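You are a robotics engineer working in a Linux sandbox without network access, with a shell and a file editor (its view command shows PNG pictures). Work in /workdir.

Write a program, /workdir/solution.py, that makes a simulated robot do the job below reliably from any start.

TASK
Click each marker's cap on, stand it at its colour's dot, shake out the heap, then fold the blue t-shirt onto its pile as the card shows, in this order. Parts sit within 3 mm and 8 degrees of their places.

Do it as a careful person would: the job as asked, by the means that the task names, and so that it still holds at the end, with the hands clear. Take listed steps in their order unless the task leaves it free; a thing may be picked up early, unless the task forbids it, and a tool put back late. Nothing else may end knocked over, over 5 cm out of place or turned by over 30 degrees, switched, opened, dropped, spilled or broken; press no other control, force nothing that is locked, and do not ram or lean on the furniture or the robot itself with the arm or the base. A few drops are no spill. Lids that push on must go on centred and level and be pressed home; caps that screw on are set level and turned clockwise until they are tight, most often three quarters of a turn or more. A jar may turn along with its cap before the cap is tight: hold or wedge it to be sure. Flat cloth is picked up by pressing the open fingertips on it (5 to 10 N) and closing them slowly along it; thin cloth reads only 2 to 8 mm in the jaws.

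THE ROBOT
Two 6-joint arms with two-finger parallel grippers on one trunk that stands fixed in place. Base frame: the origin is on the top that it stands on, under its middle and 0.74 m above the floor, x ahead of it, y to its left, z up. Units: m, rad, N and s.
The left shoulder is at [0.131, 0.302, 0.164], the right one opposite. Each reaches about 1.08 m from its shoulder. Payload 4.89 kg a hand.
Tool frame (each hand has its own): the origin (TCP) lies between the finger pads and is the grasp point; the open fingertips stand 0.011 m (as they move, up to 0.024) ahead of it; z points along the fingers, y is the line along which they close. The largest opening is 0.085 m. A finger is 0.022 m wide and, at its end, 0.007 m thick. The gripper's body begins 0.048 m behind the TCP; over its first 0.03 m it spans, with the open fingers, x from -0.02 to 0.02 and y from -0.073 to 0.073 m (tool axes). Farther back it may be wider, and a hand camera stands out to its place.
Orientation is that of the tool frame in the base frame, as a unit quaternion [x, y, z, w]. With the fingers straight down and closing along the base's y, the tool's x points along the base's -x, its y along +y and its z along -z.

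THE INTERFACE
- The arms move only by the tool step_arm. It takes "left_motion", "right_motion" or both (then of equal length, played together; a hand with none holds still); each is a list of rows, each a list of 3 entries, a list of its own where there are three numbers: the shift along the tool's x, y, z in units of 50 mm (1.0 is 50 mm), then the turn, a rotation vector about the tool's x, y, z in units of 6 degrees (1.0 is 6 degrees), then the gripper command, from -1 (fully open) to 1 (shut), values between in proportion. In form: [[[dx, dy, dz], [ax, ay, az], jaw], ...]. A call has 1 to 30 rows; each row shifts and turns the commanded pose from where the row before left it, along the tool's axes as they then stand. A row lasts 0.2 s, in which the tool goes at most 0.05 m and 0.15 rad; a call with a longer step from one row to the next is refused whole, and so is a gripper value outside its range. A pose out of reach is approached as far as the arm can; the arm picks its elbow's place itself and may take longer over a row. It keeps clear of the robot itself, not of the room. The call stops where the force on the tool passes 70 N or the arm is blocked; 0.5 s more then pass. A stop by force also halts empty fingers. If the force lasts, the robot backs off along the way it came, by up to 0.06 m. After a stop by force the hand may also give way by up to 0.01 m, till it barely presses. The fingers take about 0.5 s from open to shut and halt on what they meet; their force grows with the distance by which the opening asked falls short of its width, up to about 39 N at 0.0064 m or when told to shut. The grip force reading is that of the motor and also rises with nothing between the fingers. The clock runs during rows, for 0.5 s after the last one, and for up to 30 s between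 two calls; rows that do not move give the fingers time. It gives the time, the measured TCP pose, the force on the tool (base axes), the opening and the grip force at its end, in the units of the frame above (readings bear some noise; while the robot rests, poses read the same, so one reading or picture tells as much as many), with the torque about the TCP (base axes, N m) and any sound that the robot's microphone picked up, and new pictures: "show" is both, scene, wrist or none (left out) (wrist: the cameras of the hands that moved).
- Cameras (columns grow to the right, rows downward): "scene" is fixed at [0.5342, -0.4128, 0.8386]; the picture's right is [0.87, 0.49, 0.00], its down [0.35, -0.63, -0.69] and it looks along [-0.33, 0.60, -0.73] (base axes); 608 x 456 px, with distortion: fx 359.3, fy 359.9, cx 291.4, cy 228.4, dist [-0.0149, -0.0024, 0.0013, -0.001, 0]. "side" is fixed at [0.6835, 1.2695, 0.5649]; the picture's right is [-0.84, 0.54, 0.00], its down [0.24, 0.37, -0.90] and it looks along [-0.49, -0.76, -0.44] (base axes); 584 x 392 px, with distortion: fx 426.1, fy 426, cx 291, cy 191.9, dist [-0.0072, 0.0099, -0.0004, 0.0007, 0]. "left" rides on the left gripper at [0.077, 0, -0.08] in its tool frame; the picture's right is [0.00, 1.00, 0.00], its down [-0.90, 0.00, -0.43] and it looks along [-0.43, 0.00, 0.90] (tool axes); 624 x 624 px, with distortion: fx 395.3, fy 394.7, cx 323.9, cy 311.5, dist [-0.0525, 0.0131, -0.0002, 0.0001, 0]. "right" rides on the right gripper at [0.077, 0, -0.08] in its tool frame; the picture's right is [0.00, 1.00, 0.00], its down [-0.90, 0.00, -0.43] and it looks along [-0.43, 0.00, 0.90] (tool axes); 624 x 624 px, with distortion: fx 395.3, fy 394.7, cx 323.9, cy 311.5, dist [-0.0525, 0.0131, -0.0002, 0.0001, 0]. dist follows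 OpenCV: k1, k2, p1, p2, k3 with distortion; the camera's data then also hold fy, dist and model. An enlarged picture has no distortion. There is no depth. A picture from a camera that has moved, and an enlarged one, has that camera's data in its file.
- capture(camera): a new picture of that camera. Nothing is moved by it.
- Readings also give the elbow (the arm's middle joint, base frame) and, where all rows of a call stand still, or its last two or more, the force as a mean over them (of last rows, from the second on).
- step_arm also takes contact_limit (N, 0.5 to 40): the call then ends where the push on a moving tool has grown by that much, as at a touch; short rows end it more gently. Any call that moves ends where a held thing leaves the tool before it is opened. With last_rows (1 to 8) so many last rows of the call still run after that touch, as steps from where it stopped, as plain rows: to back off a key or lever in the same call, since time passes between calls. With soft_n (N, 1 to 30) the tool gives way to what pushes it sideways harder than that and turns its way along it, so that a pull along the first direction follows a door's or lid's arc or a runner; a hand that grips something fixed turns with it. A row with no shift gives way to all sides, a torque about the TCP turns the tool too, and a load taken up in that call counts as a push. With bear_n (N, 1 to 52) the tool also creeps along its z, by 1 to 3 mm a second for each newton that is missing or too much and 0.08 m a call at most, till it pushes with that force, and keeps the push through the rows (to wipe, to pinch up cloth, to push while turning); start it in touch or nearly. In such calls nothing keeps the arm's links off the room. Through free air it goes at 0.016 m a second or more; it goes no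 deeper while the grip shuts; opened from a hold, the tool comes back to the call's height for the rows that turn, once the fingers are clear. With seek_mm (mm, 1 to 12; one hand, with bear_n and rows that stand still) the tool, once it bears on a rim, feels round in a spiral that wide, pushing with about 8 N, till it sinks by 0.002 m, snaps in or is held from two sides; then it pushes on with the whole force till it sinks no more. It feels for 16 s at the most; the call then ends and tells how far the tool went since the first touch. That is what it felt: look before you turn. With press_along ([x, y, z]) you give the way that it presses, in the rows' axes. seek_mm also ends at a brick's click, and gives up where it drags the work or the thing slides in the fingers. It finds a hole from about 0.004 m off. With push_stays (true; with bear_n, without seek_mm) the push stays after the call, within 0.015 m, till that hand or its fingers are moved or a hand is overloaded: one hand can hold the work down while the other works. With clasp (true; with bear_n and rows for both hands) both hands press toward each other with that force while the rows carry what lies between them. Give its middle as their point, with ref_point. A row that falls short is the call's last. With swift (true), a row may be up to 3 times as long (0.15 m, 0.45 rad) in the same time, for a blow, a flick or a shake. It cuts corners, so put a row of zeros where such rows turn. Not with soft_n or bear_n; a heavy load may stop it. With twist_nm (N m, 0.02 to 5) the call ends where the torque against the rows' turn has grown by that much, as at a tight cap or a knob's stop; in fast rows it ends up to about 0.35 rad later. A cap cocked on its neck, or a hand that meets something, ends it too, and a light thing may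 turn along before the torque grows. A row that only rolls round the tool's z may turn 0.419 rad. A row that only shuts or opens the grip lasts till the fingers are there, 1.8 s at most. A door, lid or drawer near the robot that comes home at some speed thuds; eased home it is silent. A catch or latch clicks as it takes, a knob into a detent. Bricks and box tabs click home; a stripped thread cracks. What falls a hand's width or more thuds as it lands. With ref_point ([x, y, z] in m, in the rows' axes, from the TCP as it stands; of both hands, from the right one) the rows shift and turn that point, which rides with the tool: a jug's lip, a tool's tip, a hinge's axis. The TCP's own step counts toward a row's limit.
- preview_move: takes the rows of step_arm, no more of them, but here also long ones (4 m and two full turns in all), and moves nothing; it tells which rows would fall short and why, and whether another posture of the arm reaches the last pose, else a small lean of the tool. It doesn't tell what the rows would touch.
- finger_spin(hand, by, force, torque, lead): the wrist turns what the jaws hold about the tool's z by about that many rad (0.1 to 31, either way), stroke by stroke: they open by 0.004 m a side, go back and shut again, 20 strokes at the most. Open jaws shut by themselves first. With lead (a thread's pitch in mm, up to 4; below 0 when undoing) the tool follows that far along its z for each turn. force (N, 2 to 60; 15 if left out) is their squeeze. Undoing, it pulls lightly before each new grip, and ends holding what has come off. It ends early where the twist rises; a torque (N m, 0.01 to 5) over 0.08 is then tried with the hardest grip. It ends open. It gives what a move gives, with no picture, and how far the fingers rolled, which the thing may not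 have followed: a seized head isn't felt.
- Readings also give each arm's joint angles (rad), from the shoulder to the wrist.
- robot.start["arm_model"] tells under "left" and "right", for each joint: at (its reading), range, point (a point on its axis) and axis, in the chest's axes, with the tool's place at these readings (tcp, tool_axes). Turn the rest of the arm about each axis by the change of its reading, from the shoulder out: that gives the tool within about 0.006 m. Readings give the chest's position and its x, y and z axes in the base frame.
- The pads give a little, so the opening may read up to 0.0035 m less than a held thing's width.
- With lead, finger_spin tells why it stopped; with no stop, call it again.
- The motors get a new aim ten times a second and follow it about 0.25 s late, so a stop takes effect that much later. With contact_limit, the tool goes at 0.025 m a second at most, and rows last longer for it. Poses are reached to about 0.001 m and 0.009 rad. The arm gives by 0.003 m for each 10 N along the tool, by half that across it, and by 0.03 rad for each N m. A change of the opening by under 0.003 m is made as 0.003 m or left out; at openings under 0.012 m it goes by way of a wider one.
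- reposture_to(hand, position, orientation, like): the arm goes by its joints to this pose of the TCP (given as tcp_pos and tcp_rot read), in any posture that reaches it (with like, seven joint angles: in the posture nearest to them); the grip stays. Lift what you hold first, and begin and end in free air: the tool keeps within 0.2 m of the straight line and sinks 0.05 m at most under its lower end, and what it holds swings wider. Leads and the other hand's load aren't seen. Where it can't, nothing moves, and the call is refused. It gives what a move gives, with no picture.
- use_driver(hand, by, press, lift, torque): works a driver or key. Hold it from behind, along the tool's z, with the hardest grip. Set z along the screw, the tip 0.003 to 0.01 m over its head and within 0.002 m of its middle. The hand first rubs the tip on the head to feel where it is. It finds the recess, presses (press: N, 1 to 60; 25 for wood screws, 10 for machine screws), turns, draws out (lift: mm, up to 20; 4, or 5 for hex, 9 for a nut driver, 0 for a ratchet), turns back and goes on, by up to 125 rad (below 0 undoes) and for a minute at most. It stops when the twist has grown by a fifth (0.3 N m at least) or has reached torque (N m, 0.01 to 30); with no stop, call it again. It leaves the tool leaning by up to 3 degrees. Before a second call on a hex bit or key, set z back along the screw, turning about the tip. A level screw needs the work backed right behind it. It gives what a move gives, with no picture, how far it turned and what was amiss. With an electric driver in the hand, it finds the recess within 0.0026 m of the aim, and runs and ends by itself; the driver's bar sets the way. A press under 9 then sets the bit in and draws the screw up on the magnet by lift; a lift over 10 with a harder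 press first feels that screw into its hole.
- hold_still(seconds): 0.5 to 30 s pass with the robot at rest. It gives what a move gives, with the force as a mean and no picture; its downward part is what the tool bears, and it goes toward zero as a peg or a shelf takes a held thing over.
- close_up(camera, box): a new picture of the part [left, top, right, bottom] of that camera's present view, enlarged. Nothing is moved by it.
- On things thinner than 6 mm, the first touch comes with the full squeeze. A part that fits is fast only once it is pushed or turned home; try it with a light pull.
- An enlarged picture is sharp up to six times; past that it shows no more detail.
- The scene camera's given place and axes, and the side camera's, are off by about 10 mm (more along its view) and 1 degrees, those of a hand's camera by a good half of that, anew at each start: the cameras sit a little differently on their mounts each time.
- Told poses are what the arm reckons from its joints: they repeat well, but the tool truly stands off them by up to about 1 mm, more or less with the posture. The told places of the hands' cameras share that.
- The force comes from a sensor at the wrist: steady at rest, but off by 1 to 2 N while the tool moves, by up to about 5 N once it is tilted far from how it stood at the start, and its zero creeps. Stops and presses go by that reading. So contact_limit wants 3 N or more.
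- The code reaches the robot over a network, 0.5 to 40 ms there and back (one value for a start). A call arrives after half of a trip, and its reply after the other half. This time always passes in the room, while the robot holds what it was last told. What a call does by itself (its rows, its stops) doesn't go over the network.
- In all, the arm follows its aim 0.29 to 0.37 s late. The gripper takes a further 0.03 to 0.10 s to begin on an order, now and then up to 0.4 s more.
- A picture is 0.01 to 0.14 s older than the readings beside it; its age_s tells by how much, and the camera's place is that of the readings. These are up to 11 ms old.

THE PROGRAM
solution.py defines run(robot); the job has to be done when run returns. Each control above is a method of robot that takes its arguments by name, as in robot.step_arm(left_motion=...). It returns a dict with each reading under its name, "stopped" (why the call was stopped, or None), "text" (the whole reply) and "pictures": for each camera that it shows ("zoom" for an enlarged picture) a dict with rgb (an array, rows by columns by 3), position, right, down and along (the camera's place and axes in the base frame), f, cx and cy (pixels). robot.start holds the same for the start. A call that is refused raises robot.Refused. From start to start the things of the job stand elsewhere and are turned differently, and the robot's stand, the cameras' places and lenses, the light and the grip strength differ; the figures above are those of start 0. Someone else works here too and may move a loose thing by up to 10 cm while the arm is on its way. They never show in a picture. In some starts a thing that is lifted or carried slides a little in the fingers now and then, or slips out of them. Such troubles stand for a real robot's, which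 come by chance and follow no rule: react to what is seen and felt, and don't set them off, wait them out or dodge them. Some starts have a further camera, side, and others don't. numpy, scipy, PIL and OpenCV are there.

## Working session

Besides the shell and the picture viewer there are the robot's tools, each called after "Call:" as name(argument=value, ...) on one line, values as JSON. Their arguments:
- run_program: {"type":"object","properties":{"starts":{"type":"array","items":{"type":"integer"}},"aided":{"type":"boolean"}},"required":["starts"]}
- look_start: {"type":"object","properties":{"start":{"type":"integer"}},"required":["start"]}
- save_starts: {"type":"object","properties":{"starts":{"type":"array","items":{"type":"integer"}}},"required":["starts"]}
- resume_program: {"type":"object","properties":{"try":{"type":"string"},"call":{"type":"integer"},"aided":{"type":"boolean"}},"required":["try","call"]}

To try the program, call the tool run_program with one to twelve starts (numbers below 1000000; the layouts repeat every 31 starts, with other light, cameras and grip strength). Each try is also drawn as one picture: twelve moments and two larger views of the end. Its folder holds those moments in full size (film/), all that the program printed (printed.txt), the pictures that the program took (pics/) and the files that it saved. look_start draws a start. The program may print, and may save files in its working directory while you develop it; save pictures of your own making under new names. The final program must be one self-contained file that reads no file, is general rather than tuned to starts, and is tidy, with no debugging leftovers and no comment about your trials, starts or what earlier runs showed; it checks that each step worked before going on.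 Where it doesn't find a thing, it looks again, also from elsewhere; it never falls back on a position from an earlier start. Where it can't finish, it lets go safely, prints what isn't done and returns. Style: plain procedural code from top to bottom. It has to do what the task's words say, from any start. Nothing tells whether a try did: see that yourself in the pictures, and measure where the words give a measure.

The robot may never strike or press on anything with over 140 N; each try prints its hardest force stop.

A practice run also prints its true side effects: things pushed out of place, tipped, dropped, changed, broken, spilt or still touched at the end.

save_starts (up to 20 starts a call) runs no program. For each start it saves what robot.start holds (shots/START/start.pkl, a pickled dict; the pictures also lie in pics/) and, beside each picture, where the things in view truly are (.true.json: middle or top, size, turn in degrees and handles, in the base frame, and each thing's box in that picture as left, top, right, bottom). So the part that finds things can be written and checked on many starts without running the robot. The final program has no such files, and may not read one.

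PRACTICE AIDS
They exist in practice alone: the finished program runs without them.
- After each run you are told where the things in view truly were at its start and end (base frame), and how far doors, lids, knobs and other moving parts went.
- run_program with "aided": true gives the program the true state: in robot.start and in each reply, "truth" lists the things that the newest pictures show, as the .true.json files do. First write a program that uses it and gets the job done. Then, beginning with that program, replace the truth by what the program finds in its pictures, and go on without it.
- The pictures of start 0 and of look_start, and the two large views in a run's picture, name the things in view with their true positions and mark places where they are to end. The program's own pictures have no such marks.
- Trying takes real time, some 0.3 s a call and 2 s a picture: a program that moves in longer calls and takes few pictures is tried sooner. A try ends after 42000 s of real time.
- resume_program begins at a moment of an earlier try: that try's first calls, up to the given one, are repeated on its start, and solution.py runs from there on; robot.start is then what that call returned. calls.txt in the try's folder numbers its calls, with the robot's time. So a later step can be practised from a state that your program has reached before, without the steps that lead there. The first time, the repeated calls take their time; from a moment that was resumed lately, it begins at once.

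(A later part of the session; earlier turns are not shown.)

```bash
cd /workdir && for f in f2 f3 z3 e3 e6 e7 e9 f1; do echo "##### $f"; cat src/$f.py; done
```

```text
##### f2

VARS = {44: dict(src="022_start0/v04_diag.pkl", long=0.345, rise=0.10), 45: dict(src="022_start2/v04_diag.pkl", long=0.345, rise=0.10),
        46: dict(src="022_start0/v04_diag.pkl", long=0.365, rise=0.075), 47: dict(src="022_start2/v04_diag.pkl", long=0.365, rise=0.075)}


def spread(m, lie, side):
    """Lifts the shirt by the hem corner and the sleeve of this side, shakes it and draws it flat over the table's front edge."""
    spots, goal = {"left": cuff_hold(m, lie, side, 0.345)[0]}, best_lie()
    up, out = ways(goal)
    def both(right, along, slope):
        return {"right": right, "left": right + V["long"] * along + V["rise"] * (math.sin(slope * DEG) * Z - math.cos(slope * DEG) * out)}
    first = over_the_edge(0, 0.37)["right"]
    hang = both(first, flat(93 * DEG), 90)
    pinch(m, {h: [spot, at(spot, 0.22), hang[h]] for h, spot in spots.items()})
    follow(plan({h: [at(tip_of(h), 0.22), hang[h]] for h in HANDS}))
    shake(HANDS, 0.09, 2)
    film("hang", [("scene", (0, 0, 456, 456))])
    end = on_shirt(goal, 0.012, -0.162)
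    stops = [both(at(first, 0.14), flat(95 * DEG), 90), both(at(end + 0.33 * out, 0.10), up, 60), both(at(end + 0.2 * out, 0.06), up, 25), both(at(end + 0.06 * out, 0.035), up, 8), both(at(end, 0.007), up, 0)]
    lay(plan({h: stroked([s[h] for s in stops], -0.03 * out) for h in HANDS}), 0.048)


def run(robot):
    global V
    begin(robot)
    V = VARS[RUN]
    def job():
        m = old_map(V["src"], 0.003)
        (lie, miss), side = max([(match(m, *side_piece(s)), s) for s in (1, -1)], key=lambda r: agreement(r[0][1], 0.008))
        spread(m, lie, side)
        m = inspect("flat")
        lie, miss = match(m, *outline([1, -1]))
        print("flat", best_lie(), lie, agreement(miss, 0.012), print_area(m))
    guarded(job)
##### f3

VARS = {48: dict(src="046_start0/v01_flat.pkl", cuff=0.33, turn=70, apex=0.92, more=0.004, pull=0.008, film=HANDS),
        49: dict(src="046_start0/v01_flat.pkl", cuff=0.315, turn=70, apex=1.1, more=0.0, pull=0.015)}


def fold_side(m, lie, side):
    up, out = ways(lie)[0], side * ways(lie)[1]
    cuff, off_cuff = cuff_hold(m, lie, side, V["cuff"])
    tracks = {}
    for hand, spot, turn, pull, stroke in [("right", hem_hold(m, lie, side), 0, -0.5 * V["pull"], -out), ("left", cuff, V["turn"] * side, V["pull"], off_cuff - 2 * (off_cuff @ out) * out)]:
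        flap = side * in_shirt(lie, spot)[1] - HALF_WIDTH + V["more"]
        print(hand, in_shirt(lie, spot), flap)
        arc = [np.r_[spot - across * flap * out + pull * up + (0.007 * across + high * flap) * Z, turn * across / 2] for across, high in [(1, V["apex"]), (2, 0)]]
        tracks[hand] = [spot] + stroked(arc, 0.03 * stroke)
    lay(pinch(m, tracks, {"right": out, "left": off_cuff}), 0.025)


def run(robot):
    global V
    begin(robot)
    V = VARS[RUN]
    def job():
        m = old_map(V["src"], 0.003)
        FILM.update(V.get("film", ()))
        lie, miss = match(m, *outline([1, -1]))
        fold_side(m, lie, -1)
        approach({"left": overview(rest()), "right": (*rest(), OPEN)})
        views = [glance("left")]
        keep("one", views)
        if _LOG:
            m = cloth_map(views, 0.003)
        fold_side(m, lie, 1)
        inspect("strip")
    guarded(job)
##### z3


HEAP = {0: 205, 1: 180, 2: 160, 3: 140}


def run(robot):
    global V
    begin(robot)
    V = {}
    try:
        quick_setup()
        pretend_slid()
        approach({"left": (*aim(vec(0.02, 0.95, -0.04) + S["shift"], tool(200, 5), 0.36), OPEN), "right": (*rest(), OPEN)})
        views = [glance("left")]
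        keep("heap", views)
        m = cloth_map(views, -0.03)
        way = flat(HEAP[START % 4] * DEG)
        shake_out(m, at(edge_at(m, at(m["points"].mean(0), 0) + 0.09 * way, way, 0.008), -0.04))
        approach({"left": overview(None)})
        views = [glance("left")]
        keep("diag", views)
        m = cloth_map(views, 0.003)
        (lie, miss), side = max([(match(m, *side_piece(s)), s) for s in (1, -1)], key=lambda r: agreement(r[0][1], 0.008))
        print("diag", lie, side, agreement(miss, 0.008), print_area(m), "goal", best_lie(), "hem at", in_shirt(lie, tip_of("right")))
        if agreement(miss, 0.008) < 0.7 or np.linalg.norm(on_shirt(lie, 0, 0.17 * side) - tip_of("right")) > 0.06:
            return
        FILM.update(HANDS)
        spread(m, lie, side)
        m = inspect("flat")
        lie, miss = match(m, *outline([1, -1]))
        print("flat", lie, agreement(miss, 0.012), print_area(m))
    except Exception as e:
        import traceback
        print("CRASH", traceback.format_exc()[-700:])
        say("end")
##### e3

VARS = {23: dict(kind="g", side=1), 24: dict(kind="g", side=-1), 25: dict(kind="m", side=1, cuff=0.315, turn=70, arc=1.0)}


def collar_lie(m, lie):
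    edge = outline([1, -1])[0]
    return refine(m, lie, edge[edge[:, 0] > 0.37])[0]


def gravity_fold(m, lie, side):
    up, out = ways(lie)[0], side * ways(lie)[1]
    corner = hem_hold(m, lie, side)
    spots = {"right": edge_at(m, corner - 0.052 * out, -up, 0.012), "left": edge_at(m, on_shirt(collar_lie(m, lie), 0.46, HALF_WIDTH * side), up, 0.014)}
    print("spots", spots)
    span = 0.43
    x0 = 0.27 + S["shift"][0] if side > 0 else 0.49 + S["shift"][0]
    y = 0.27 + S["shift"][1]
    def both(x, z, span):
        return {"right": vec(x, y, z), "left": vec(x, y + span, z)}
    first = 0.54 + S["shift"][0] if side > 0 else 0.26 + S["shift"][0]
    top = both(first, 0.41, span - 0.03)
    follow(pinch(m, {h: [spot, at(spot + 0.1 * -out, 0.2), top[h]] for h, spot in spots.items()}, {h: out for h in HANDS}))
    follow(plan({"right": [top["right"]], "left": [top["left"] + 0.15 * Y]}), step=0.005, contact_limit=3)
    span = np.linalg.norm(tip_of("left") - tip_of("right")) - 0.012
    print("span", span)
    follow(plan({h: [p] for h, p in both(first, 0.41, span).items()}))
    shake(HANDS, 0.03, 2)
    film("hang", [("scene", (0, 0, 456, 456))])
    d = -side
    path = [both(first, 0.37, span), both(x0 - d * 0.06, 0.25, span), both(x0, 0.212, span)]
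    follow(plan({h: [p[h] for p in path] for h in HANDS}), step=0.03)
    film("turn", [("scene", (0, 0, 456, 456))])
    path = [both(x0 - d * 0.105, 0.11, span), both(x0 - d * 0.205, 0.012, span)]
    lay(plan({h: stroked([p[h] for p in path], -0.02 * d * X) for h in HANDS}), 0.03)


def run(robot):
    global V
    begin(robot)
    V = VARS[RUN]
    def job():
        m = old_map("022_start2/v05_flat.pkl")
        FILM.update(HANDS)
        lie, miss = match(m, *outline([1, -1]))
        print(V, lie, collar_lie(m, lie))
        if V["kind"] == "g":
            gravity_fold(m, lie, V["side"])
        else:
            fold_side(m, lie, V["side"])
        inspect("after", 0.005)
    guarded(job)
##### e6

VARS = {32: dict(kind="hem", src="031_start2/v01_after.pkl", film=HANDS, y=0.47, short=0.02)}


def end_holds(m, lie, sign, depth=0.004, inset=0.013):
    """Spots near the two corners of an end of the strip: the inner one, then the outer one."""
    up, out = ways(lie)
    us, ws = in_shirt(lie, m["points"])
    spots = []
    for side in (-1, 1):
        k = (sign * us + side * ws).argmax()
        spots.append(edge_at(m, on_shirt(lie, us[k], ws[k] - side * inset), sign * up, depth))
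    return spots


def fold_hem(m, lie):
    up = ways(lie)[0]
    drag = (on_shirt(lie, COLLAR, 0)[1] - V["y"]) / up[1]
    spots = dict(zip(("right", "left"), end_holds(m, lie, -1)))
    across = {h: in_shirt(lie, spot)[1] for h, spot in spots.items()}
    print(spots, across, drag)
    steps = [(0.02, 0.1), (COLLAR - 0.36 - drag, 0.22), (0.3 - drag, 0.19), (0.40 - drag, 0.09), (COLLAR - drag - 0.02, 0.03)]
    legs = pinch(m, {h: [spot] + [on_shirt(lie, u, across[h], z) for u, z in steps] for h, spot in spots.items()}, {h: up for h in HANDS})
    follow(legs[:3], step=0.035)
    views = [glance(h) for h in HANDS]
    keep("dragged", views)
    guess_ = np.r_[on_shirt(lie, -drag, 0)[:2], lie[2]]
    moved, misses = refine(cloth_map(views, 0.005), guess_, strip_edge()[strip_edge()[:, 0] > 0.37])
    print("dragged", guess_, moved, agreement(misses, 0.006))
    lay(plan({h: stroked([on_shirt(moved, u, w, z) for u, z in [(0.40, 0.09), (COLLAR - V["short"], 0.022)]], 0.025 * up) for h, w in across.items()}), step=0.03)
    return moved


def run(robot):
    global V
    begin(robot)
    V = VARS[RUN]
    def job():
        m = old_map(V["src"], 0.005)
        FILM.update(V.get("film", ()))
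        lie, miss = refine(m, np.array([0.389, 0.326, 99 * DEG]), strip_edge())
        print(V, lie, agreement(miss, 0.008))
        fold_hem(m, lie)
        inspect("after", 0.01)
    guarded(job)
##### e7

VARS = {35: dict(kind="peel", src="032_start2/v02_after.pkl", film=HANDS), 36: dict(kind="pat", src="033_start2/v01_pile.pkl")}
SCENE = [("scene", (230, 60, 530, 360))]


def look_at_pile():
    centre = vec(0.35, 0.081, 0.06) + S["shift"]
    approach({"left": ASIDE, "right": lookout("right", centre, 0.36, (120, 140, 100, 160), ASIDE)})
    views = [glance("right", False)]
    approach({"right": lookout("right", centre, 0.36, (100, 120, 80), ASIDE, (65, 55))})
    views.append(glance("right", False))
    keep("pile", views[:1])
    if _LOG:
        cv2.imwrite("oblique.png", views[1]["rgb"][:, :, ::-1])


def by_side(m, lie):
    up, out = ways(lie)
    us = in_shirt(lie, m["points"])[0]
    centre, tracks = vec(0.35, 0.081, 0.05) + S["shift"], {}
    spots = {h: edge_at(m, on_shirt(lie, u, -HALF_WIDTH), -out, 0.006) for h, u in (("left", us.max() - 0.05), ("right", us.min() + 0.02))}
    span, mid = np.linalg.norm(spots["left"] - spots["right"]), (spots["left"] + spots["right"]) / 2
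    turn = 180 - lie[2] / DEG
    for (h, spot), s, x in zip(spots.items(), (1, -1), (-0.122 + 0.05, -0.122 + 0.05 + span)):
        tracks[h] = [spot + 0.003 * Z, at(spot + 0.09 * out, 0.12), at(spot + 0.16 * out, 0.3)]
        tracks[h] += [np.r_[vec(0.42, 0.25, 0.32) + s * span / 2 * flat(lie[2] + turn * DEG / 2), turn / 2]]
        tracks[h] += stroked([np.r_[centre + vec(x, y, z), turn] for y, z in [(-0.12, 0.26), (-0.12, 0.205), (-0.01, 0.105), (0.092, 0.022)]], 0.02 * Y)
    legs = pinch(m, tracks, {h: out for h in HANDS}, 0.03)
    follow(legs[:4], 0.035)
    film("hang", SCENE)
    lay(legs[4:], 0.025)


def by_end(m, lie):
    up, out = ways(lie)
    us = in_shirt(lie, m["points"])[0]
    centre, tracks = vec(0.35, 0.081, 0.05) + S["shift"], {}
    spots = {h: edge_at(m, on_shirt(lie, us.max() - 0.05, s * HALF_WIDTH), s * out, 0.006) for h, s in (("left", -1), ("right", 1))}
    span = np.linalg.norm(spots["left"] - spots["right"]) - 0.012
    turn = -lie[2] / DEG
    for (h, spot), s in zip(spots.items(), (1, -1)):
        tracks[h] = [spot + 0.003 * Z, at(spot - 0.09 * up, 0.12), at(spot - 0.16 * up, 0.3)]
        tracks[h] += [np.r_[vec(0.46, 0.25, 0.32) + s * span / 2 * flat(lie[2] + math.pi / 2 + turn * DEG / 2), turn / 2]]
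        tracks[h] += stroked([np.r_[centre + vec(x, s * span / 2, z), turn] for x, z in [(0.135, 0.26), (0.135, 0.2), (0.03, 0.105), (-0.075, 0.022)]], -0.03 * X)
    legs = pinch(m, tracks, {h: out for h in HANDS}, 0.03)
    follow(legs[:4], 0.035)
    film("hang", SCENE)
    lay(legs[4:], 0.025)


def peel(m, lie):
    up, out = ways(lie)
    us = in_shirt(lie, m["points"])[0]
    centre, tracks = vec(0.35, 0.081, 0.05) + S["shift"], {}
    spots = {h: edge_at(m, on_shirt(lie, u, HALF_WIDTH), out, d) for h, u, d in (("left", us.max() - 0.055, 0.018), ("right", us.min() + 0.05, 0.008))}
    span = np.linalg.norm(spots["left"] - spots["right"])
    r, a0 = spots["right"], math.atan2(*(spots["left"] - spots["right"])[1::-1]) / DEG
    rights = [(r + vec(-0.03, 0, 0.05), a0 + 8), (r + vec(-0.05, 0, 0.075), 135), (r + vec(-0.04, -0.03, 0.10), 165), (centre + vec(0.09, 0.05, 0.07), 180), (centre + vec(0.09, -0.05, 0.045), 180), (centre + vec(0.09, -0.095, 0.022), 180)]
    for h, k in (("left", 1), ("right", 0)):
        tracks[h] = [spots[h] + 0.003 * Z] + stroked([np.r_[p + k * span * flat(a * DEG), a - a0] for p, a in rights], -0.02 * Y)
    legs = pinch(m, tracks, {h: out for h in HANDS}, 0.036)
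    follow(legs[:3], 0.025)
    film("hang", SCENE)
    lay(legs[3:], 0.025)


def pat():
    centre = vec(0.35, 0.081, 0.05) + S["shift"]
    R = tool(0, 0)
    travel("right", centre + vec(0, -0.05, 0.12), tool(180, 0), 0.0)
    R = tool(180, 0)
    for x, y in [(-0.06, -0.055), (-0.02, -0.055), (0.02, -0.055), (0.06, -0.055), (0.09, -0.06), (0.06, -0.02), (0.0, -0.02)]:
        p = centre + vec(x, y, 0.0235)
        go({"right": (p + 0.055 * Z, R, 0.02)}, {"right": (p + 0.008 * Z, R), "step": 0.02})
        say("pat")
        go({"right": (p + 0.055 * Z, R)})


def run(robot):
    global V
    begin(robot)
    V = VARS[RUN]
    def job():
        m = old_map(V["src"], 0.01)
        FILM.update(V.get("film", ()))
        lie = np.array([0.457, 0.031, 1.659])
        peel(m, lie) if V["kind"] == "peel" else pat()
        look_at_pile()
    guarded(job)
##### e9

SRC = "032_start2/v02_after.pkl"
VARS = {39: dict(kind="end", film=HANDS), 40: dict(kind="side", side=-1), 41: dict(kind="side", side=1)}
SCENE = [("scene", (230, 60, 530, 360))]


def look_at_pile():
    centre = vec(0.35, 0.081, 0.06) + S["shift"]
    approach({"left": ASIDE, "right": lookout("right", centre, 0.40, (120, 140, 100, 160), ASIDE)})
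    views = [glance("right", False)]
    approach({"right": lookout("right", centre, 0.36, (100, 120, 80), ASIDE, (65, 55))})
    views.append(glance("right", False))
    keep("pile", views[:1])
    if _LOG:
        cv2.imwrite("oblique.png", views[1]["rgb"][:, :, ::-1])


def by_side(m, lie, side):
    up, out = ways(lie)
    us = in_shirt(lie, m["points"])[0]
    centre, tracks = vec(0.35, 0.081, 0.05) + S["shift"], {}
    spots = {h: edge_at(m, on_shirt(lie, u, side * HALF_WIDTH), side * out, 0.008) for h, u in (("left", us.max() - 0.05), ("right", us.min() + 0.025))}
    span = np.linalg.norm(spots["left"] - spots["right"])
    turn = 180 - lie[2] / DEG
    for (h, spot), s, x in zip(spots.items(), (1, -1), (-0.122 + 0.045, -0.122 + 0.045 + span)):
        tracks[h] = [spot + 0.002 * Z, at(spot - 0.07 * side * out, 0.14), at(spot - 0.10 * side * out, 0.3)]
        tracks[h] += [np.r_[vec(0.44, 0.27 if side < 0 else 0.34, 0.32) + s * span / 2 * flat(lie[2] + turn * DEG / 2), turn / 2]]
        tracks[h] += stroked([np.r_[centre + vec(x, -side * y, z), turn] for y, z in [(-0.15, 0.27), (-0.15, 0.22), (-0.08, 0.195), (0.01, 0.115), (0.097, 0.022)]], -0.02 * side * Y)
    legs = pinch(m, tracks, {h: out for h in HANDS}, 0.034)
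    follow(legs[:4], 0.035)
    film("hang", SCENE)
    lay(legs[4:], 0.025)


def by_end(m, lie):
    up, out = ways(lie)
    us, ws = in_shirt(lie, m["points"])
    band = ws[np.abs(us - (us.max() - 0.045)) < 0.005]
    centre, tracks = vec(0.35, 0.081, 0.05) + S["shift"], {}
    spots = {h: edge_at(m, on_shirt(lie, us.max() - 0.02, w), up, 0.012) for h, w in (("left", band.min() + 0.03), ("right", band.max() - 0.02))}
    span = np.linalg.norm(spots["left"] - spots["right"])
    print(spots, span)
    turn = -lie[2] / DEG
    for (h, spot), s in zip(spots.items(), (1, -1)):
        tracks[h] = [spot + 0.001 * Z, at(spot - 0.07 * up, 0.14), at(spot - 0.13 * up, 0.3)]
        tracks[h] += [np.r_[vec(0.48, 0.25, 0.32) + s * span / 2 * flat(lie[2] + math.pi / 2 + turn * DEG / 2), turn / 2]]
        tracks[h] += stroked([np.r_[centre + vec(x, s * span / 2, z), turn] for x, z in [(0.165, 0.28), (0.165, 0.225), (0.09, 0.205), (-0.005, 0.12), (-0.098, 0.022)]], -0.02 * X)
    legs = pinch(m, tracks, {h: up for h in HANDS}, 0.04)
    follow(legs[:4], 0.035)
    film("hang", SCENE)
    lay(legs[4:], 0.025)


def run(robot):
    global V
    begin(robot)
    V = VARS[RUN]
    def job():
        m = old_map(SRC, 0.01)
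        FILM.update(V.get("film", ()))
        lie = np.array([0.457, 0.031, 1.659])
        by_end(m, lie) if V["kind"] == "end" else by_side(m, lie, V["side"])
        look_at_pile()
    guarded(job)
##### f1


VARS = {42: dict(src="023_start2/v01_after.pkl", film=HANDS, squeeze=0.0), 43: dict(src="024_start2/v01_after.pkl", film=(), squeeze=0.0)}
SCENE = [("scene", (230, 60, 530, 360))]


def look_at_pile():
    centre = vec(0.35, 0.081, 0.06) + S["shift"]
    approach({"left": ASIDE, "right": lookout("right", centre, 0.40, (120, 140, 100, 160), ASIDE)})
    views = [glance("right", False)]
    approach({"right": lookout("right", centre, 0.36, (100, 120, 80), ASIDE, (65, 55))})
    views.append(glance("right", False))
    keep("pile", views[:1])
    if _LOG:
        cv2.imwrite("oblique.png", views[1]["rgb"][:, :, ::-1])



def end_corners(m, lie, sign, depth=0.004, inset=0.015):
    """Spots near the two corners of an end of the strip: the inner one, then the outer one."""
    us, ws = in_shirt(lie, m["points"])
    end = sign * (sign * us).max()
    band = ws[np.abs(us - (end - sign * 0.05)) < 0.005]
    return [edge_at(m, on_shirt(lie, end - sign * 0.02, w), sign * ways(lie)[0], depth) for w in (band.min() + inset, band.max() - inset)]


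def drag(m, lie):
    up = ways(lie)[0]
    spots = dict(zip(("right", "left"), end_corners(m, lie, -1)))
    mid, span = (spots["left"] + spots["right"]) / 2, np.linalg.norm(spots["left"] - spots["right"])
    centre = vec(0.35, 0.081, 0.05) + S["shift"]
    tracks = {h: [spots[h], at(spots[h] - 0.03 * up, 0.08)] + stroked([centre + vec(s * span / 2, y, z) for y, z in [(0, 0.06), (-0.085, 0.012)]], -0.01 * Y) for h, s in (("left", 1), ("right", -1))}
    lay(pinch(m, tracks, {h: up for h in HANDS}))


def by_shoulders(m, lie):
    up, out = ways(lie)
    inner, outer = end_corners(m, lie, 1, 0.010, 0.010)
    spots = {"right": inner, "left": outer}
    span, mid = np.linalg.norm(outer - inner) - V["squeeze"], (inner + outer) / 2
    print(spots, span)
    centre, first = vec(0.35, 0.081, 0.05) + S["shift"], lie[2] / DEG - 90
    def both(c, angle):
        return {h: np.r_[c + s * span / 2 * flat(angle * DEG), angle - first] for h, s in (("left", 1), ("right", -1))}
    path = [both(at(mid - 0.06 * up, 0.18), first), both(at(mid - 0.3 * up, 0.5), first), both(at(centre, 0.56), 45)]
    path += [both(centre + vec(x, 0, z), 90) for x, z in [(-0.125, 0.5), (-0.125, 0.465), (-0.085, 0.43), (0.115, 0.235), (0.0, 0.125), (-0.10, 0.02)]]
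    tracks = {h: [spots[h]] + stroked([p[h] for p in path], -0.02 * X) for h in HANDS}
    legs = pinch(m, tracks, {"right": out, "left": out}, 0.03)
    follow(legs[:4], 0.035)
    film("hang", SCENE)
    follow(legs[4:7], 0.025)
    film("turn", SCENE)
    lay(legs[7:], 0.025)


def run(robot):
    global V
    begin(robot)
    V = VARS[RUN]
    def job():
        m = old_map(V["src"], 0.005)
        lie, miss = refine(m, np.array([0.43, 0.32, 1.57]), strip_edge())
        drag(m, lie)
        approach({"left": ASIDE, "right": lookout("right", vec(0.42, 0.42, 0), 0.42, (100, 120, 80, 140), ASIDE)})
        views = [glance("right")]
        keep("dragged", views)
        m = cloth_map(views, 0.005) if _LOG else dict(m, points=m["points"] - [0.02, 0.27], outside=np.roll(m["outside"], (-10, -135), (0, 1)))
        FILM.update(V.get("film", ()))
        by_shoulders(m, np.array([0.41, 0.05, 1.55]))
        look_at_pile()
    guarded(job)
```

```bash
cd /workdir && cat src/rods.py src/markers.py src/y3.py
```

```text
LENGTHS = {"cap": 0.042, "marker": 0.100, "capped": 0.142}
RADIUS = 0.0091
COMPASS = np.array([flat(k * math.pi / 12)[:2] for k in range(24)]).T


def ends(rod):
    return rod["centre"] - rod["axis"] * rod["length"] / 2, rod["centre"] + rod["axis"] * rod["length"] / 2


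def outline_miss(v, blob, a, b):
    """By how many pixels the patch reaches past the outline of a rod from a to b, in each direction."""
    axis = unit(b - a)
    miss = (blob @ COMPASS).max(0) - (project(v, np.vstack([ring(a, axis, RADIUS), ring(b, axis, RADIUS)])) @ COMPASS).max(0)
    return miss - 0.8 * np.clip(miss.mean(), -2.0, 0.5)


def fit_rod(sights, middle, axis, length):
    """The lying or standing rod whose outline best matches the patches in these views, and the miss that is left, in metres."""
    def rod(x):
        return {"centre": x[:3], "axis": spin(Z, x[3]) @ axis, "length": x[4] if axis[2] == 0 else length}

    def misses(x):
        return np.concatenate([outline_miss(v, blob, *ends(rod(x))) * np.linalg.norm(middle - v["place"]) / v["lens"][0, 0] for v, blob in sights])

    fit = least_squares(misses, np.r_[middle, 0, length], x_scale=[0.01, 0.01, 0.01, 0.3, 0.01], max_nfev=25)
    return dict(rod(fit.x), miss=np.sqrt(np.mean(fit.fun ** 2)))


def hulls(v, colour):
    whole = [b for b in blobs(v, colour) if b.min() > 1 and b.max() < len(v["rgb"]) - 2]
    return [cv2.convexHull(b.astype(np.int32))[:, 0].astype(float) for b in whole]


def guess(v, hull, z):
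    points = on_level(v, hull, z)
    (x, y), sides, angle = cv2.minAreaRect((points[:, :2] * 1000).astype(np.float32))
    return vec(x, y, z * 1000) / 1000, flat((angle + 90 * (sides[1] > sides[0])) * DEG), max(sides) / 1000, min(sides) / 1000


def find_rods(views):
    """Caps, markers and capped markers that lie about, by colour and kind; a marker's axis points to its tip."""
    rods = {}
    for colour in COLOURS:
        seen = [[(v, h, *guess(v, h, 0.018)) for h in hulls(v, colour)] for v in views]
        seen = [[s for s in group if 0.016 < s[4] < 0.18 and 0.012 < s[5] < 0.04] for group in seen]
        for one, two in itertools.combinations(seen, 2):
            for first, second in itertools.product(one, two):
                middle, axis, length = first[2:5]
                if unit(middle - first[0]["place"]) @ unit(middle - second[0]["place"]) > 0.98:
                    continue
                if np.linalg.norm(middle - second[2]) > 0.025 or abs(length - second[4]) > 0.04:
                    continue
                tries = [(middle, axis, length - 0.004)] + [(at(middle, 0.03), -Z, LENGTHS["cap"])] * (length < 0.06)
                rod = min((fit_rod([first[:2], second[:2]], *t) for t in tries), key=lambda r: r["miss"] + 0.1 * max(0, 0.036 - r["length"]))
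                kind = min(LENGTHS, key=lambda k: abs(LENGTHS[k] - rod["length"]))
                rod["miss"] += 0.1 * abs(LENGTHS[kind] - rod["length"])
                if rod["miss"] < rods.get((colour, kind), {"miss": 0.002})["miss"] and 0.002 < rod["centre"][2] < 0.04:
                    rods[colour, kind] = settle(dict(rod, colour=colour, kind=kind, length=LENGTHS[kind]), [first[0], second[0]])
    return rods


def settle(rod, views):
    """The rod set exactly on what bears it, and turned so that its axis points to the tip or the cap."""
    floor = 0.009 if on_board(rod["centre"], 0.002) else 0.0
    rest = floor + (rod["length"] / 2 if rod["axis"][2] else 0.008 if rod["kind"] == "marker" else 0.009)
    rod["level"] = abs(rod["centre"][2] - rest) < 0.005
    if rod["level"]:
        rod["centre"] = at(rod["centre"], rest)
    if rod["kind"] == "marker":
        beyond = np.linspace(0.054, 0.066, 7)[:, None] * rod["axis"]
        tint = [sum(np.hypot(*chroma(sample(v, rod["centre"] + side * beyond))).mean() for v in views) for side in (1, -1)]
        rod["axis"] = rod["axis"] * (1 if tint[0] < tint[1] else -1)
    if rod["kind"] == "capped" and rod["axis"] @ S["laid"].get(rod["colour"], Y) < 0:
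        rod["axis"] = -rod["axis"]
    return rod


def on_board(p, margin):
    return np.all(np.abs(p[:2] - S["shift"][:2] - [0.285, -0.002]) < np.array([0.2, 0.215]) + margin)


def refit(v, rod):
    """The rod's place in one more view, or None if it isn't there."""
    def placed(x):
        return dict(rod, centre=rod["centre"] + at(x, 0), axis=spin(Z, x[2]) @ rod["axis"])

    scale = np.linalg.norm(rod["centre"] - v["place"]) / v["lens"][0, 0]
    for hull in hulls(v, rod["colour"]):
        offset = guess(v, hull, rod["centre"][2])[0] - rod["centre"]
        if np.linalg.norm(offset) < 0.02:
            fit = least_squares(lambda x: outline_miss(v, hull, *ends(placed(x))) * scale, at(offset, 0), x_scale=[0.01, 0.01, 0.3], max_nfev=25)
            if np.sqrt(np.mean(fit.fun ** 2)) < 0.0015:
                return placed(fit.x)
    return None


PARK = {"left": (vec(0.34, 0.72, 0.32), tool(180, 0)), "right": (vec(0.50, -0.30, 0.30), tool(180, 0))}


def hover_over(p, R):
    return p - 0.045 * R[:, 2] + 0.03 * Z, R


def look_from(hand, target, choices, distance=0.3):
    """A picture of the target from the first of these (heading, tilt) choices that the arm has room for."""
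    for heading, tilt in choices:
        p, R = aim(target, tool(heading, tilt), distance)
        if room(hand, p, R) > 0.012:
            travel(hand, p, R, OPEN, high=0.12)
            return [snap(hand)]
    return []


def park(hand):
    travel(hand, *PARK[hand], high=0.12)


def set_up_cameras():
    """Finds the marker block and measures, from its dots, how both hand cameras sit."""
    park("left")
    for place in [(0.42, -0.03, 0.40), (0.36, 0.10, 0.34), (0.40, -0.12, 0.34)]:
        travel("right", vec(*place), tool(180, 24))
        views = [snap("right")]
        dots = find_dots(views[0])
        if len(dots) == len(COLOURS):
            break
    else:
        raise Stuck("the marker block's dots aren't found")
    middle = on_level(views[0], list(dots.values()), BLOCK_TOP).mean(0)
    for hand, turn, start in (("right", 1, 180), ("left", -1, 155)):
        S["table"] = np.array([[-0.33, -0.63], [0.52, 0.80]]) + middle[:2] - [0.1475, 0.108]
        for heading, tilt, distance, across in [(0, 12, 0.30, 0), (0, 45, 0.22, 0), (-55, 30, 0.21, 0.15), (5, 28, 0.24, -0.3)]:
            p, R = aim(middle, tool(start + turn * heading, tilt), distance, across, 0.1)
            if room(hand, p, R) > 0.005:
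                travel(hand, p, R)
                views.append(snap(hand))
        park(hand)
    if fit_mounts(views) > 1.5:
        raise Stuck("the views of the dots don't agree")
    S["shift"] = at(np.mean(list(S["dots"].values()), axis=0) - [0.1475, 0.108, 0], 0)
    S["table"] = np.array([[-0.33, -0.63], [0.52, 0.80]]) + S["shift"][:2]


def survey(colours):
    """Looks over the board, from more and more sides, till each of these colours' marker and cap are found."""
    ways = [((0.33, -0.10), 180, 22, 0.36), ((0.15, -0.12), 180, 10, 0.33), ((0.30, -0.12), 215, 38, 0.30), ((0.15, -0.12), 140, 35, 0.30),
            ((0.05, -0.04), 140, 12, 0.30), ((0.05, -0.04), 200, 30, 0.34), ((0.05, -0.17), 190, 30, 0.30), ((0.05, -0.02), 100, 25, 0.30),
            ((0.35, -0.28), 200, 15, 0.35), ((0.35, -0.28), 150, 40, 0.35), ((0.35, 0.15), 140, 15, 0.35), ((0.35, 0.15), 190, 40, 0.35)]
    views = []
    park("left")
    for k, (target, heading, tilt, distance) in enumerate(ways):
        views += look_from("right", at(target, 0.02) + S["shift"], [(heading + d, tilt + e) for e in (0, 15) for d in (0, -20, 20, -40)], distance)
        if k >= 3 and k % 2:
            S["rods"] = {key: rod for key, rod in S["rods"].items() if rod["kind"] == "standing"} | find_rods(views)
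            print("survey", k, *[f"\n   {key} {r['centre']} {r['axis']} {r['miss']:.4f} {r['level']}" for key, r in S["rods"].items()])
            if all((c, "capped") in S["rods"] or {(c, "cap"), (c, "marker")} <= set(S["rods"]) for c in colours):
                return


def grasps(rod, hand, spots, leans, lengthwise=False):
    """Ways to take the rod at these spots along it, with the fingers along each lean: (clearance, place, axes, opening)."""
    found = []
    for z, spot, side in itertools.product(leans, spots, (1, -1)):
        if abs(z @ rod["axis"]) > (0.3 if lengthwise else 0.85):
            continue
        across = unit(np.cross(z, rod["axis"]))
        R = frame(z - (z @ rod["axis"]) * rod["axis"], side * rod["axis"]) if lengthwise else frame(z, side * across)
        point = rod["centre"] + spot * (across if lengthwise else rod["axis"])
        size = rod["length"] if lengthwise else 0.0185
        free = min(room(hand, *pose_) for pose_ in [(point - 0.017 * R[:, 2], R), hover_over(point - 0.017 * R[:, 2], R)])
        slant = abs(R[:, 2] @ rod["axis"])
        for depth, gap in itertools.product((0.016, 0.012, 0.009, 0.0078, 0.0068) if free > 0.004 else (), (0.008, 0.003)):
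            p = point - (tip_ahead(size) - 0.0036 - (depth - 0.0036 - 0.0074 * slant) / math.sqrt(1 - slant ** 2)) * R[:, 2]
            near = min(clutter(*hand_balls(p, R, w), but=[(rod["colour"], rod["kind"])]) for w in (size, size + 2 * gap))
            if near > 0.001:
                found.append((min(free, 0.03) / 3 + min(depth, 0.009) + gap + 0.008 * -R[2, 2] - 0.3 * abs(spot - spots[0]), p, R, size + 2 * gap))
                break
    return sorted(found, key=lambda g: -g[0])


def lean(heading, tilt):
    return tool(heading, tilt)[:, 2]


def pick(hand, rod, p, R, width):
    """Takes the rod; gives its middle and axis in the tool's axes, or None if it isn't in the fingers."""
    travel(hand, *hover_over(p, R), max(width, 0.04), high=0.10)
    seen = refit(snap(hand), rod)
    if seen is None:
        print("not there")
        return None
    turn = spin(Z, math.atan2(np.cross(rod["axis"], seen["axis"])[2], rod["axis"] @ seen["axis"]))
    p, R = seen["centre"] + turn @ (p - rod["centre"]), turn @ R
    print("pick", hand, rod["colour"], rod["kind"], "moved", seen["centre"] - rod["centre"], "z", R[:, 2], "x", R[:, 0], width)
    go({hand: (p - 0.03 * R[:, 2], R, width), "rows": 3})
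    reply = go({hand: (p, R), "step": 0.005}, contact_limit=5)
    if reply["stopped"] and np.linalg.norm(pose(hand)[0] - p) > 0.003:
        go({hand: hover_over(p, R)})
        return None
    grip(hand, 0.0)
    q, Q = pose(hand)
    go({hand: (q + 0.015 * Z, Q), "step": 0.008}, {hand: (at(q, max(0.085, q[2] + 0.02)), Q)})
    say("lifted")
    del S["rods"][rod["colour"], rod["kind"]]
    if not holds(hand):
        grip(hand, 0.04)
        return None
    centre = Q.T @ (seen["centre"] - q)
    return dict(rod, centre=centre * [1, 0, 1], axis=Q.T @ seen["axis"])


def grip(hand, width):
    go({hand: (*pose(hand), width)})


def holds(hand):
    return opening(hand) > 0.01


def holding(held, centre, axis, roll=0.0):
    """The tool pose that gives the held rod this middle and axis, with the fingers rolled by so much from their steepest."""
    mine = frame(held["axis"], Z if abs(held["axis"][2]) < 0.99 else X)
    R = spin(axis, roll * DEG) @ frame(axis, -Z if abs(axis[2]) < 0.99 else X) @ mine.T
    return centre - R @ held["centre"], R


def rod_balls(rod):
    a, b = ends(rod)
    return np.linspace(a, b + 0.03 * rod["axis"] * (rod["kind"] == "marker"), 8), np.full(8, 0.0095)


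def lay_down(hand, held, wish=None):
    """Puts the held rod down flat where there is room, as near as can be to the wished (middle, axis)."""
    best = (-np.inf,)
    spots = [(vec(x, y, 0) + S["shift"], flat(a * DEG)) for x in (0.15, 0.19, 0.23, 0.285, 0.34, 0.395, 0.45) for y in (-0.16, -0.115, -0.07) for a in range(0, 360, 45)]
    for k, (spot, axis) in enumerate([wish] * (wish is not None) + spots):
        rod = dict(held, centre=at(spot, 0.0192), axis=axis)
        p, R = holding(held, rod["centre"], axis)
        centres, radii = rod_balls(rod)
        space = clutter(centres + 0.004 * Z, radii), clutter(*hand_balls(p + 0.003 * Z, R, opening(hand) + 0.012))
        if min(space) > 0.0:
            wide = min(clutter(centres + 0.012 * Z, radii + 0.0), 0.012) + min([np.linalg.norm(r["centre"] - spot) for r in S["rods"].values()] + [0.07])
            free = min(room(hand, p, R), room(hand, at(hover_over(p, R)[0], 0.11), R))
            both = min(free, 0.03) + min(np.linalg.norm((spot - ARM_BASE)[:2]), 0.33) / 2
            score = wide + both + (wish is not None and k == 0)
            if free > 0.005 and score > best[0]:
                best = (score, p, R, rod)
    if len(best) == 1:
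        raise Stuck("there is no room to put a thing down")
    _, p, R, rod = best
    travel(hand, p + 0.02 * Z, R, high=0.085)
    go({hand: (p - 0.002 * Z, R), "step": 0.004}, contact_limit=3)
    say("laid")
    grip(hand, opening(hand) + 0.014)
    go({hand: (pose(hand)[0] - 0.03 * R[:, 2], R)}, {hand: (at(hover_over(p, R)[0], 0.11), R)})
    S["rods"][rod["colour"], rod["kind"]] = dict(rod, level=True)
    S["laid"][rod["colour"]] = rod["axis"]


def take_cap(colour):
    """The cap in a hand, held across: (hand, cap), or None where it first had to be moved or was missed."""
    rod = S["rods"][colour, "cap"]
    leans = [lean(h, t) for t in (0, 15, 30, 45, 57) for h in range(0, 360, 30 if t else 360)]
    for hand, lengthwise in itertools.product(("right", "left"), (False, True)[:1 + (rod["axis"][2] == 0)]):
        ways = grasps(rod, hand, (0, 0.006, -0.006), leans, lengthwise)
        if ways:
            held = pick(hand, rod, *ways[0][1:])
            if held and (lengthwise or not rod["level"]):
                lay_down(hand, held)
                return None
            return held and (hand, held)
    raise Stuck(f"the {colour} cap can't be reached")


def meeting(cap_hand, cap, marker):
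    """Where the two hands bring cap and marker together: the joint's place, the marker's way, and each hand's roll."""
    joint, hand = vec(0.34, -0.11, 0.085) + S["shift"], OTHER[cap_hand]
    best = (-np.inf,)
    for heading, mine, theirs in itertools.product(range(0, 360, 30), (-40, -20, 0, 20, 40), (-40, -20, 0, 20, 40)):
        way = flat(heading * DEG)
        if way[1] * (1 if hand == "left" else -1) > 0.01:
            continue
        a, b = holding(marker, joint - 0.05 * way, way, mine), holding(cap, joint + 0.021 * way, -way, theirs)
        score = min(room(hand, *a, b), room(cap_hand, *b, a), 0.05) - 0.0001 * (abs(mine) + abs(theirs))
        if score > best[0]:
            (c, r), (d, s) = hand_balls(*a, 0.03), hand_balls(*b, 0.04)
            score = min(score, (np.linalg.norm(c[:, None] - d[None], axis=2) - r[:, None] - s[None]).min(), 3 * clutter(c, r), 3 * clutter(d, s),
                        room(cap_hand, b[0] + 0.06 * way, b[1], a))
            best = max(best, (score, way, a, b), key=lambda m: m[0])
    print("meeting", best[0], best[1], best[2][1][:, 2], best[3][1][:, 2])
    return best[1:]


def click_cap(colour):
    taken = take_cap(colour)
    if not taken:
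        return False
    cap_hand, cap = taken
    hand = OTHER[cap_hand]
    v = snap(cap_hand)
    cap["axis"] = cap["axis"] * mouth_side(v, cap_hand, cap)
    rod = S["rods"][colour, "marker"]
    step_aside(cap_hand)
    ways = grasps(rod, hand, (-0.015,), [-Z])
    marker = pick(hand, rod, *ways[0][1:])
    assert marker
    for turn in range(2):
        way, a, b = meeting(cap_hand, cap, marker)
        travel(hand, *a, high=0.085)
        travel(cap_hand, b[0] + 0.045 * way, b[1], high=0.085)
        r = go({cap_hand: (b[0] - 0.004 * way, b[1]), "step": 0.004}, contact_limit=4)
        say("touch"); print("short by", (pose(cap_hand)[0] - b[0]) @ way)
        if (pose(cap_hand)[0] - b[0]) @ way < 0.02:
            break
        go({cap_hand: (b[0] + 0.07 * way, b[1])})
        step_aside(cap_hand)
        cap["axis"] = -cap["axis"]
    base = pose(cap_hand)[0]
    out = []
    for k in range(1, 13):
        r = go({cap_hand: (pose(cap_hand)[0] - 0.002 * way, b[1])}) if MODE == 0 else call("step_arm", **{cap_hand + "_motion": [[[0, 0, 0], [0, 0, 0], 1.0]] * 8}, bear_n=10 + 5 * k, press_along=(b[1].T @ -way).tolist())
        out.append(f"{force(cap_hand) @ way:.0f}/{force(hand) @ way:.0f}N {1000 * (pose(cap_hand)[0] - pose(hand)[0] - b[0] + a[0]) @ way:.1f}" + ("SNAP" if r.get("heard") else ""))
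        if r.get("heard") or (MODE and k > 6):
            break
    print("PUSH", colour, S["last"][hand + "_grip_force"], *out, sep=" | ")
    go({cap_hand: (pose(cap_hand)[0] + 0.004 * way, b[1])})
    grip(cap_hand, 0.035)
    p, R = pose(cap_hand)
    go({cap_hand: (p - 0.05 * R[:, 2], R)})
    step_aside(cap_hand)
    capped = dict(marker, kind="capped", length=LENGTHS["capped"], centre=marker["centre"] + 0.021 * marker["axis"])
    lay_down(hand, capped, (rod["centre"] + 0.021 * rod["axis"], rod["axis"]))
    step_aside(hand)
    return True


def step_aside(hand):
    travel(hand, vec(0.47, -0.39, 0.10) + S["shift"] if hand == "right" else vec(0.48, 0.33, 0.10), tool(180, 0), high=0.085)


def mouth_side(v, hand, cap):
    """1 if the held cap's axis points to its mouth, else -1: the end that faces the camera is either a plain disc or a ring."""
    p, R = pose(hand)
    centre, axis = p + R @ cap["centre"], R @ cap["axis"]
    side = 1 if axis @ (v["place"] - centre) > 0 else -1
    plain = []
    for slide in np.linspace(-0.004, 0.004, 9):
        end = centre + side * axis * (0.021 + slide)
        disc = sample(v, np.vstack([ring(end, axis, r) for r in (0.002, 0.004, 0.0055, 0.007)]))
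        beyond = sample(v, ring(end + side * axis * 0.003, axis, 0.0091))
        plain.append((tinted(disc, cap["colour"]).mean(), tinted(beyond, cap["colour"]).mean(), np.log(disc.max(1) + 6).std()))
    print("mouth", side, *[f"{a:.2f}/{b:.2f}/{c:.3f}" for a, b, c in plain])
    return -side if min([c for a, b, c in plain if a > 0.95 and b < 0.7] + [1]) < 0.06 else side


def stand(colour):
    rod, hand = S["rods"][colour, "capped"], "right"
    hole = S["dots"][colour] - 0.0283 * X
    best = (-np.inf,)
    for tilt in (40, 30):
        for score, p, R, width in grasps(rod, hand, (0.02, 0.035), [unit(-Z - math.tan(tilt * DEG) * rod["axis"])]):
            held = dict(rod, centre=R.T @ (rod["centre"] - p), axis=R.T @ rod["axis"])
            for roll in range(0, 360, 15):
                q, Q = holding(held, at(hole, 0.015 + 0.071), Z, roll)
                free = min(room(hand, q, Q), room(hand, q + 0.06 * Z, Q), 3 * clutter(*hand_balls(q, Q, 0.026)), 0.04)
                best = max(best, (free + score / 10, p, R, width, roll), key=lambda b: b[0])
    print("stand", colour, best[0], best[4])
    held = pick(hand, rod, *best[1:4])
    if not held:
        return False
    q, Q = holding(held, at(hole, BLOCK_TOP + 0.071), Z, best[4])
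    p, R = pose(hand)
    travel(hand, at(p, 0.19), R)
    travel(hand, q + 0.04 * Z + 0.05 * unit(at(-Q[:, 2], 0)), Q)
    go({hand: (q + 0.025 * Z, Q)}, {hand: (q + 0.005 * Z, Q), "step": 0.01})
    snap(hand)
    go({hand: (q - 0.02 * Z, Q), "step": 0.003}, contact_limit=3)
    say("touch"); print("sunk", q - pose(hand)[0])
    if q[2] - pose(hand)[0][2] < 0.008:
        r = call("step_arm", **{hand + "_motion": [[[0, 0, 0], [0, 0, 0], 1.0]] * 3}, bear_n=6, seek_mm=4, press_along=(Q.T @ -Z).tolist())
        say("seek"); print("sunk", q - pose(hand)[0])
        snap(hand)
    p, Q = pose(hand)
    go({hand: (at(p, q[2] - 0.045), Q), "step": 0.004}, contact_limit=4)
    say("down"); print("sunk", q - pose(hand)[0])
    grip(hand, 0.026)
    p, Q = pose(hand)
    go({hand: (p + 0.04 * unit(at(-Q[:, 2], 0)), Q), "step": 0.015}, {hand: (at(p + 0.09 * unit(at(-Q[:, 2], 0)), 0.18), Q)})
    S["rods"][colour, "standing"] = dict(rod, kind="standing", centre=at(hole, 0.085), axis=Z)
    return True


def slide_block(by):
    end = S["dots"]["red"] - vec(0.0205, 0.012, 0.024)
    R = tool(270, -35)
    p = end - 0.008 * R[:, 2]
    print("room", room("right", p, R), room("right", p + by, R))
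    travel("right", p - 0.06 * R[:, 2], R, OPEN, high=0.10)
    go(right=(p, R), step=0.01, contact_limit=5); say("at block")
    grip("right", 0.064); say("gripped")
    go(right=(p + by, R), step=0.005, contact_limit=12); say("slid")
    grip("right", OPEN)
    go(right=(pose("right")[0] - 0.07 * R[:, 2], R))


def run(robot):
    global MODE
    MODE = START % 2
    begin(robot)
    try:
        set_up_cameras()
        survey(COLOURS)
        for colour in COLOURS:
            for attempt in range(3):
                try:
                    if click_cap(colour):
                        break
                except Stuck as e:
                    print("STUCK", e)
                    if holds("left") and opening("left") < 0.02 or holds("right") and opening("right") < 0.02:
                        raise
                    break
                survey([colour])
        travel("left", vec(0.0, 0.80, 0.30), tool(250, 0))
        slide_block(vec(0, -0.09, 0))
        look_from("right", at(S["dots"]["yellow"], 0.06), [(170, 30)])
    except Exception as e:
        import traceback
        print("CRASH", traceback.format_exc()[-600:])
```

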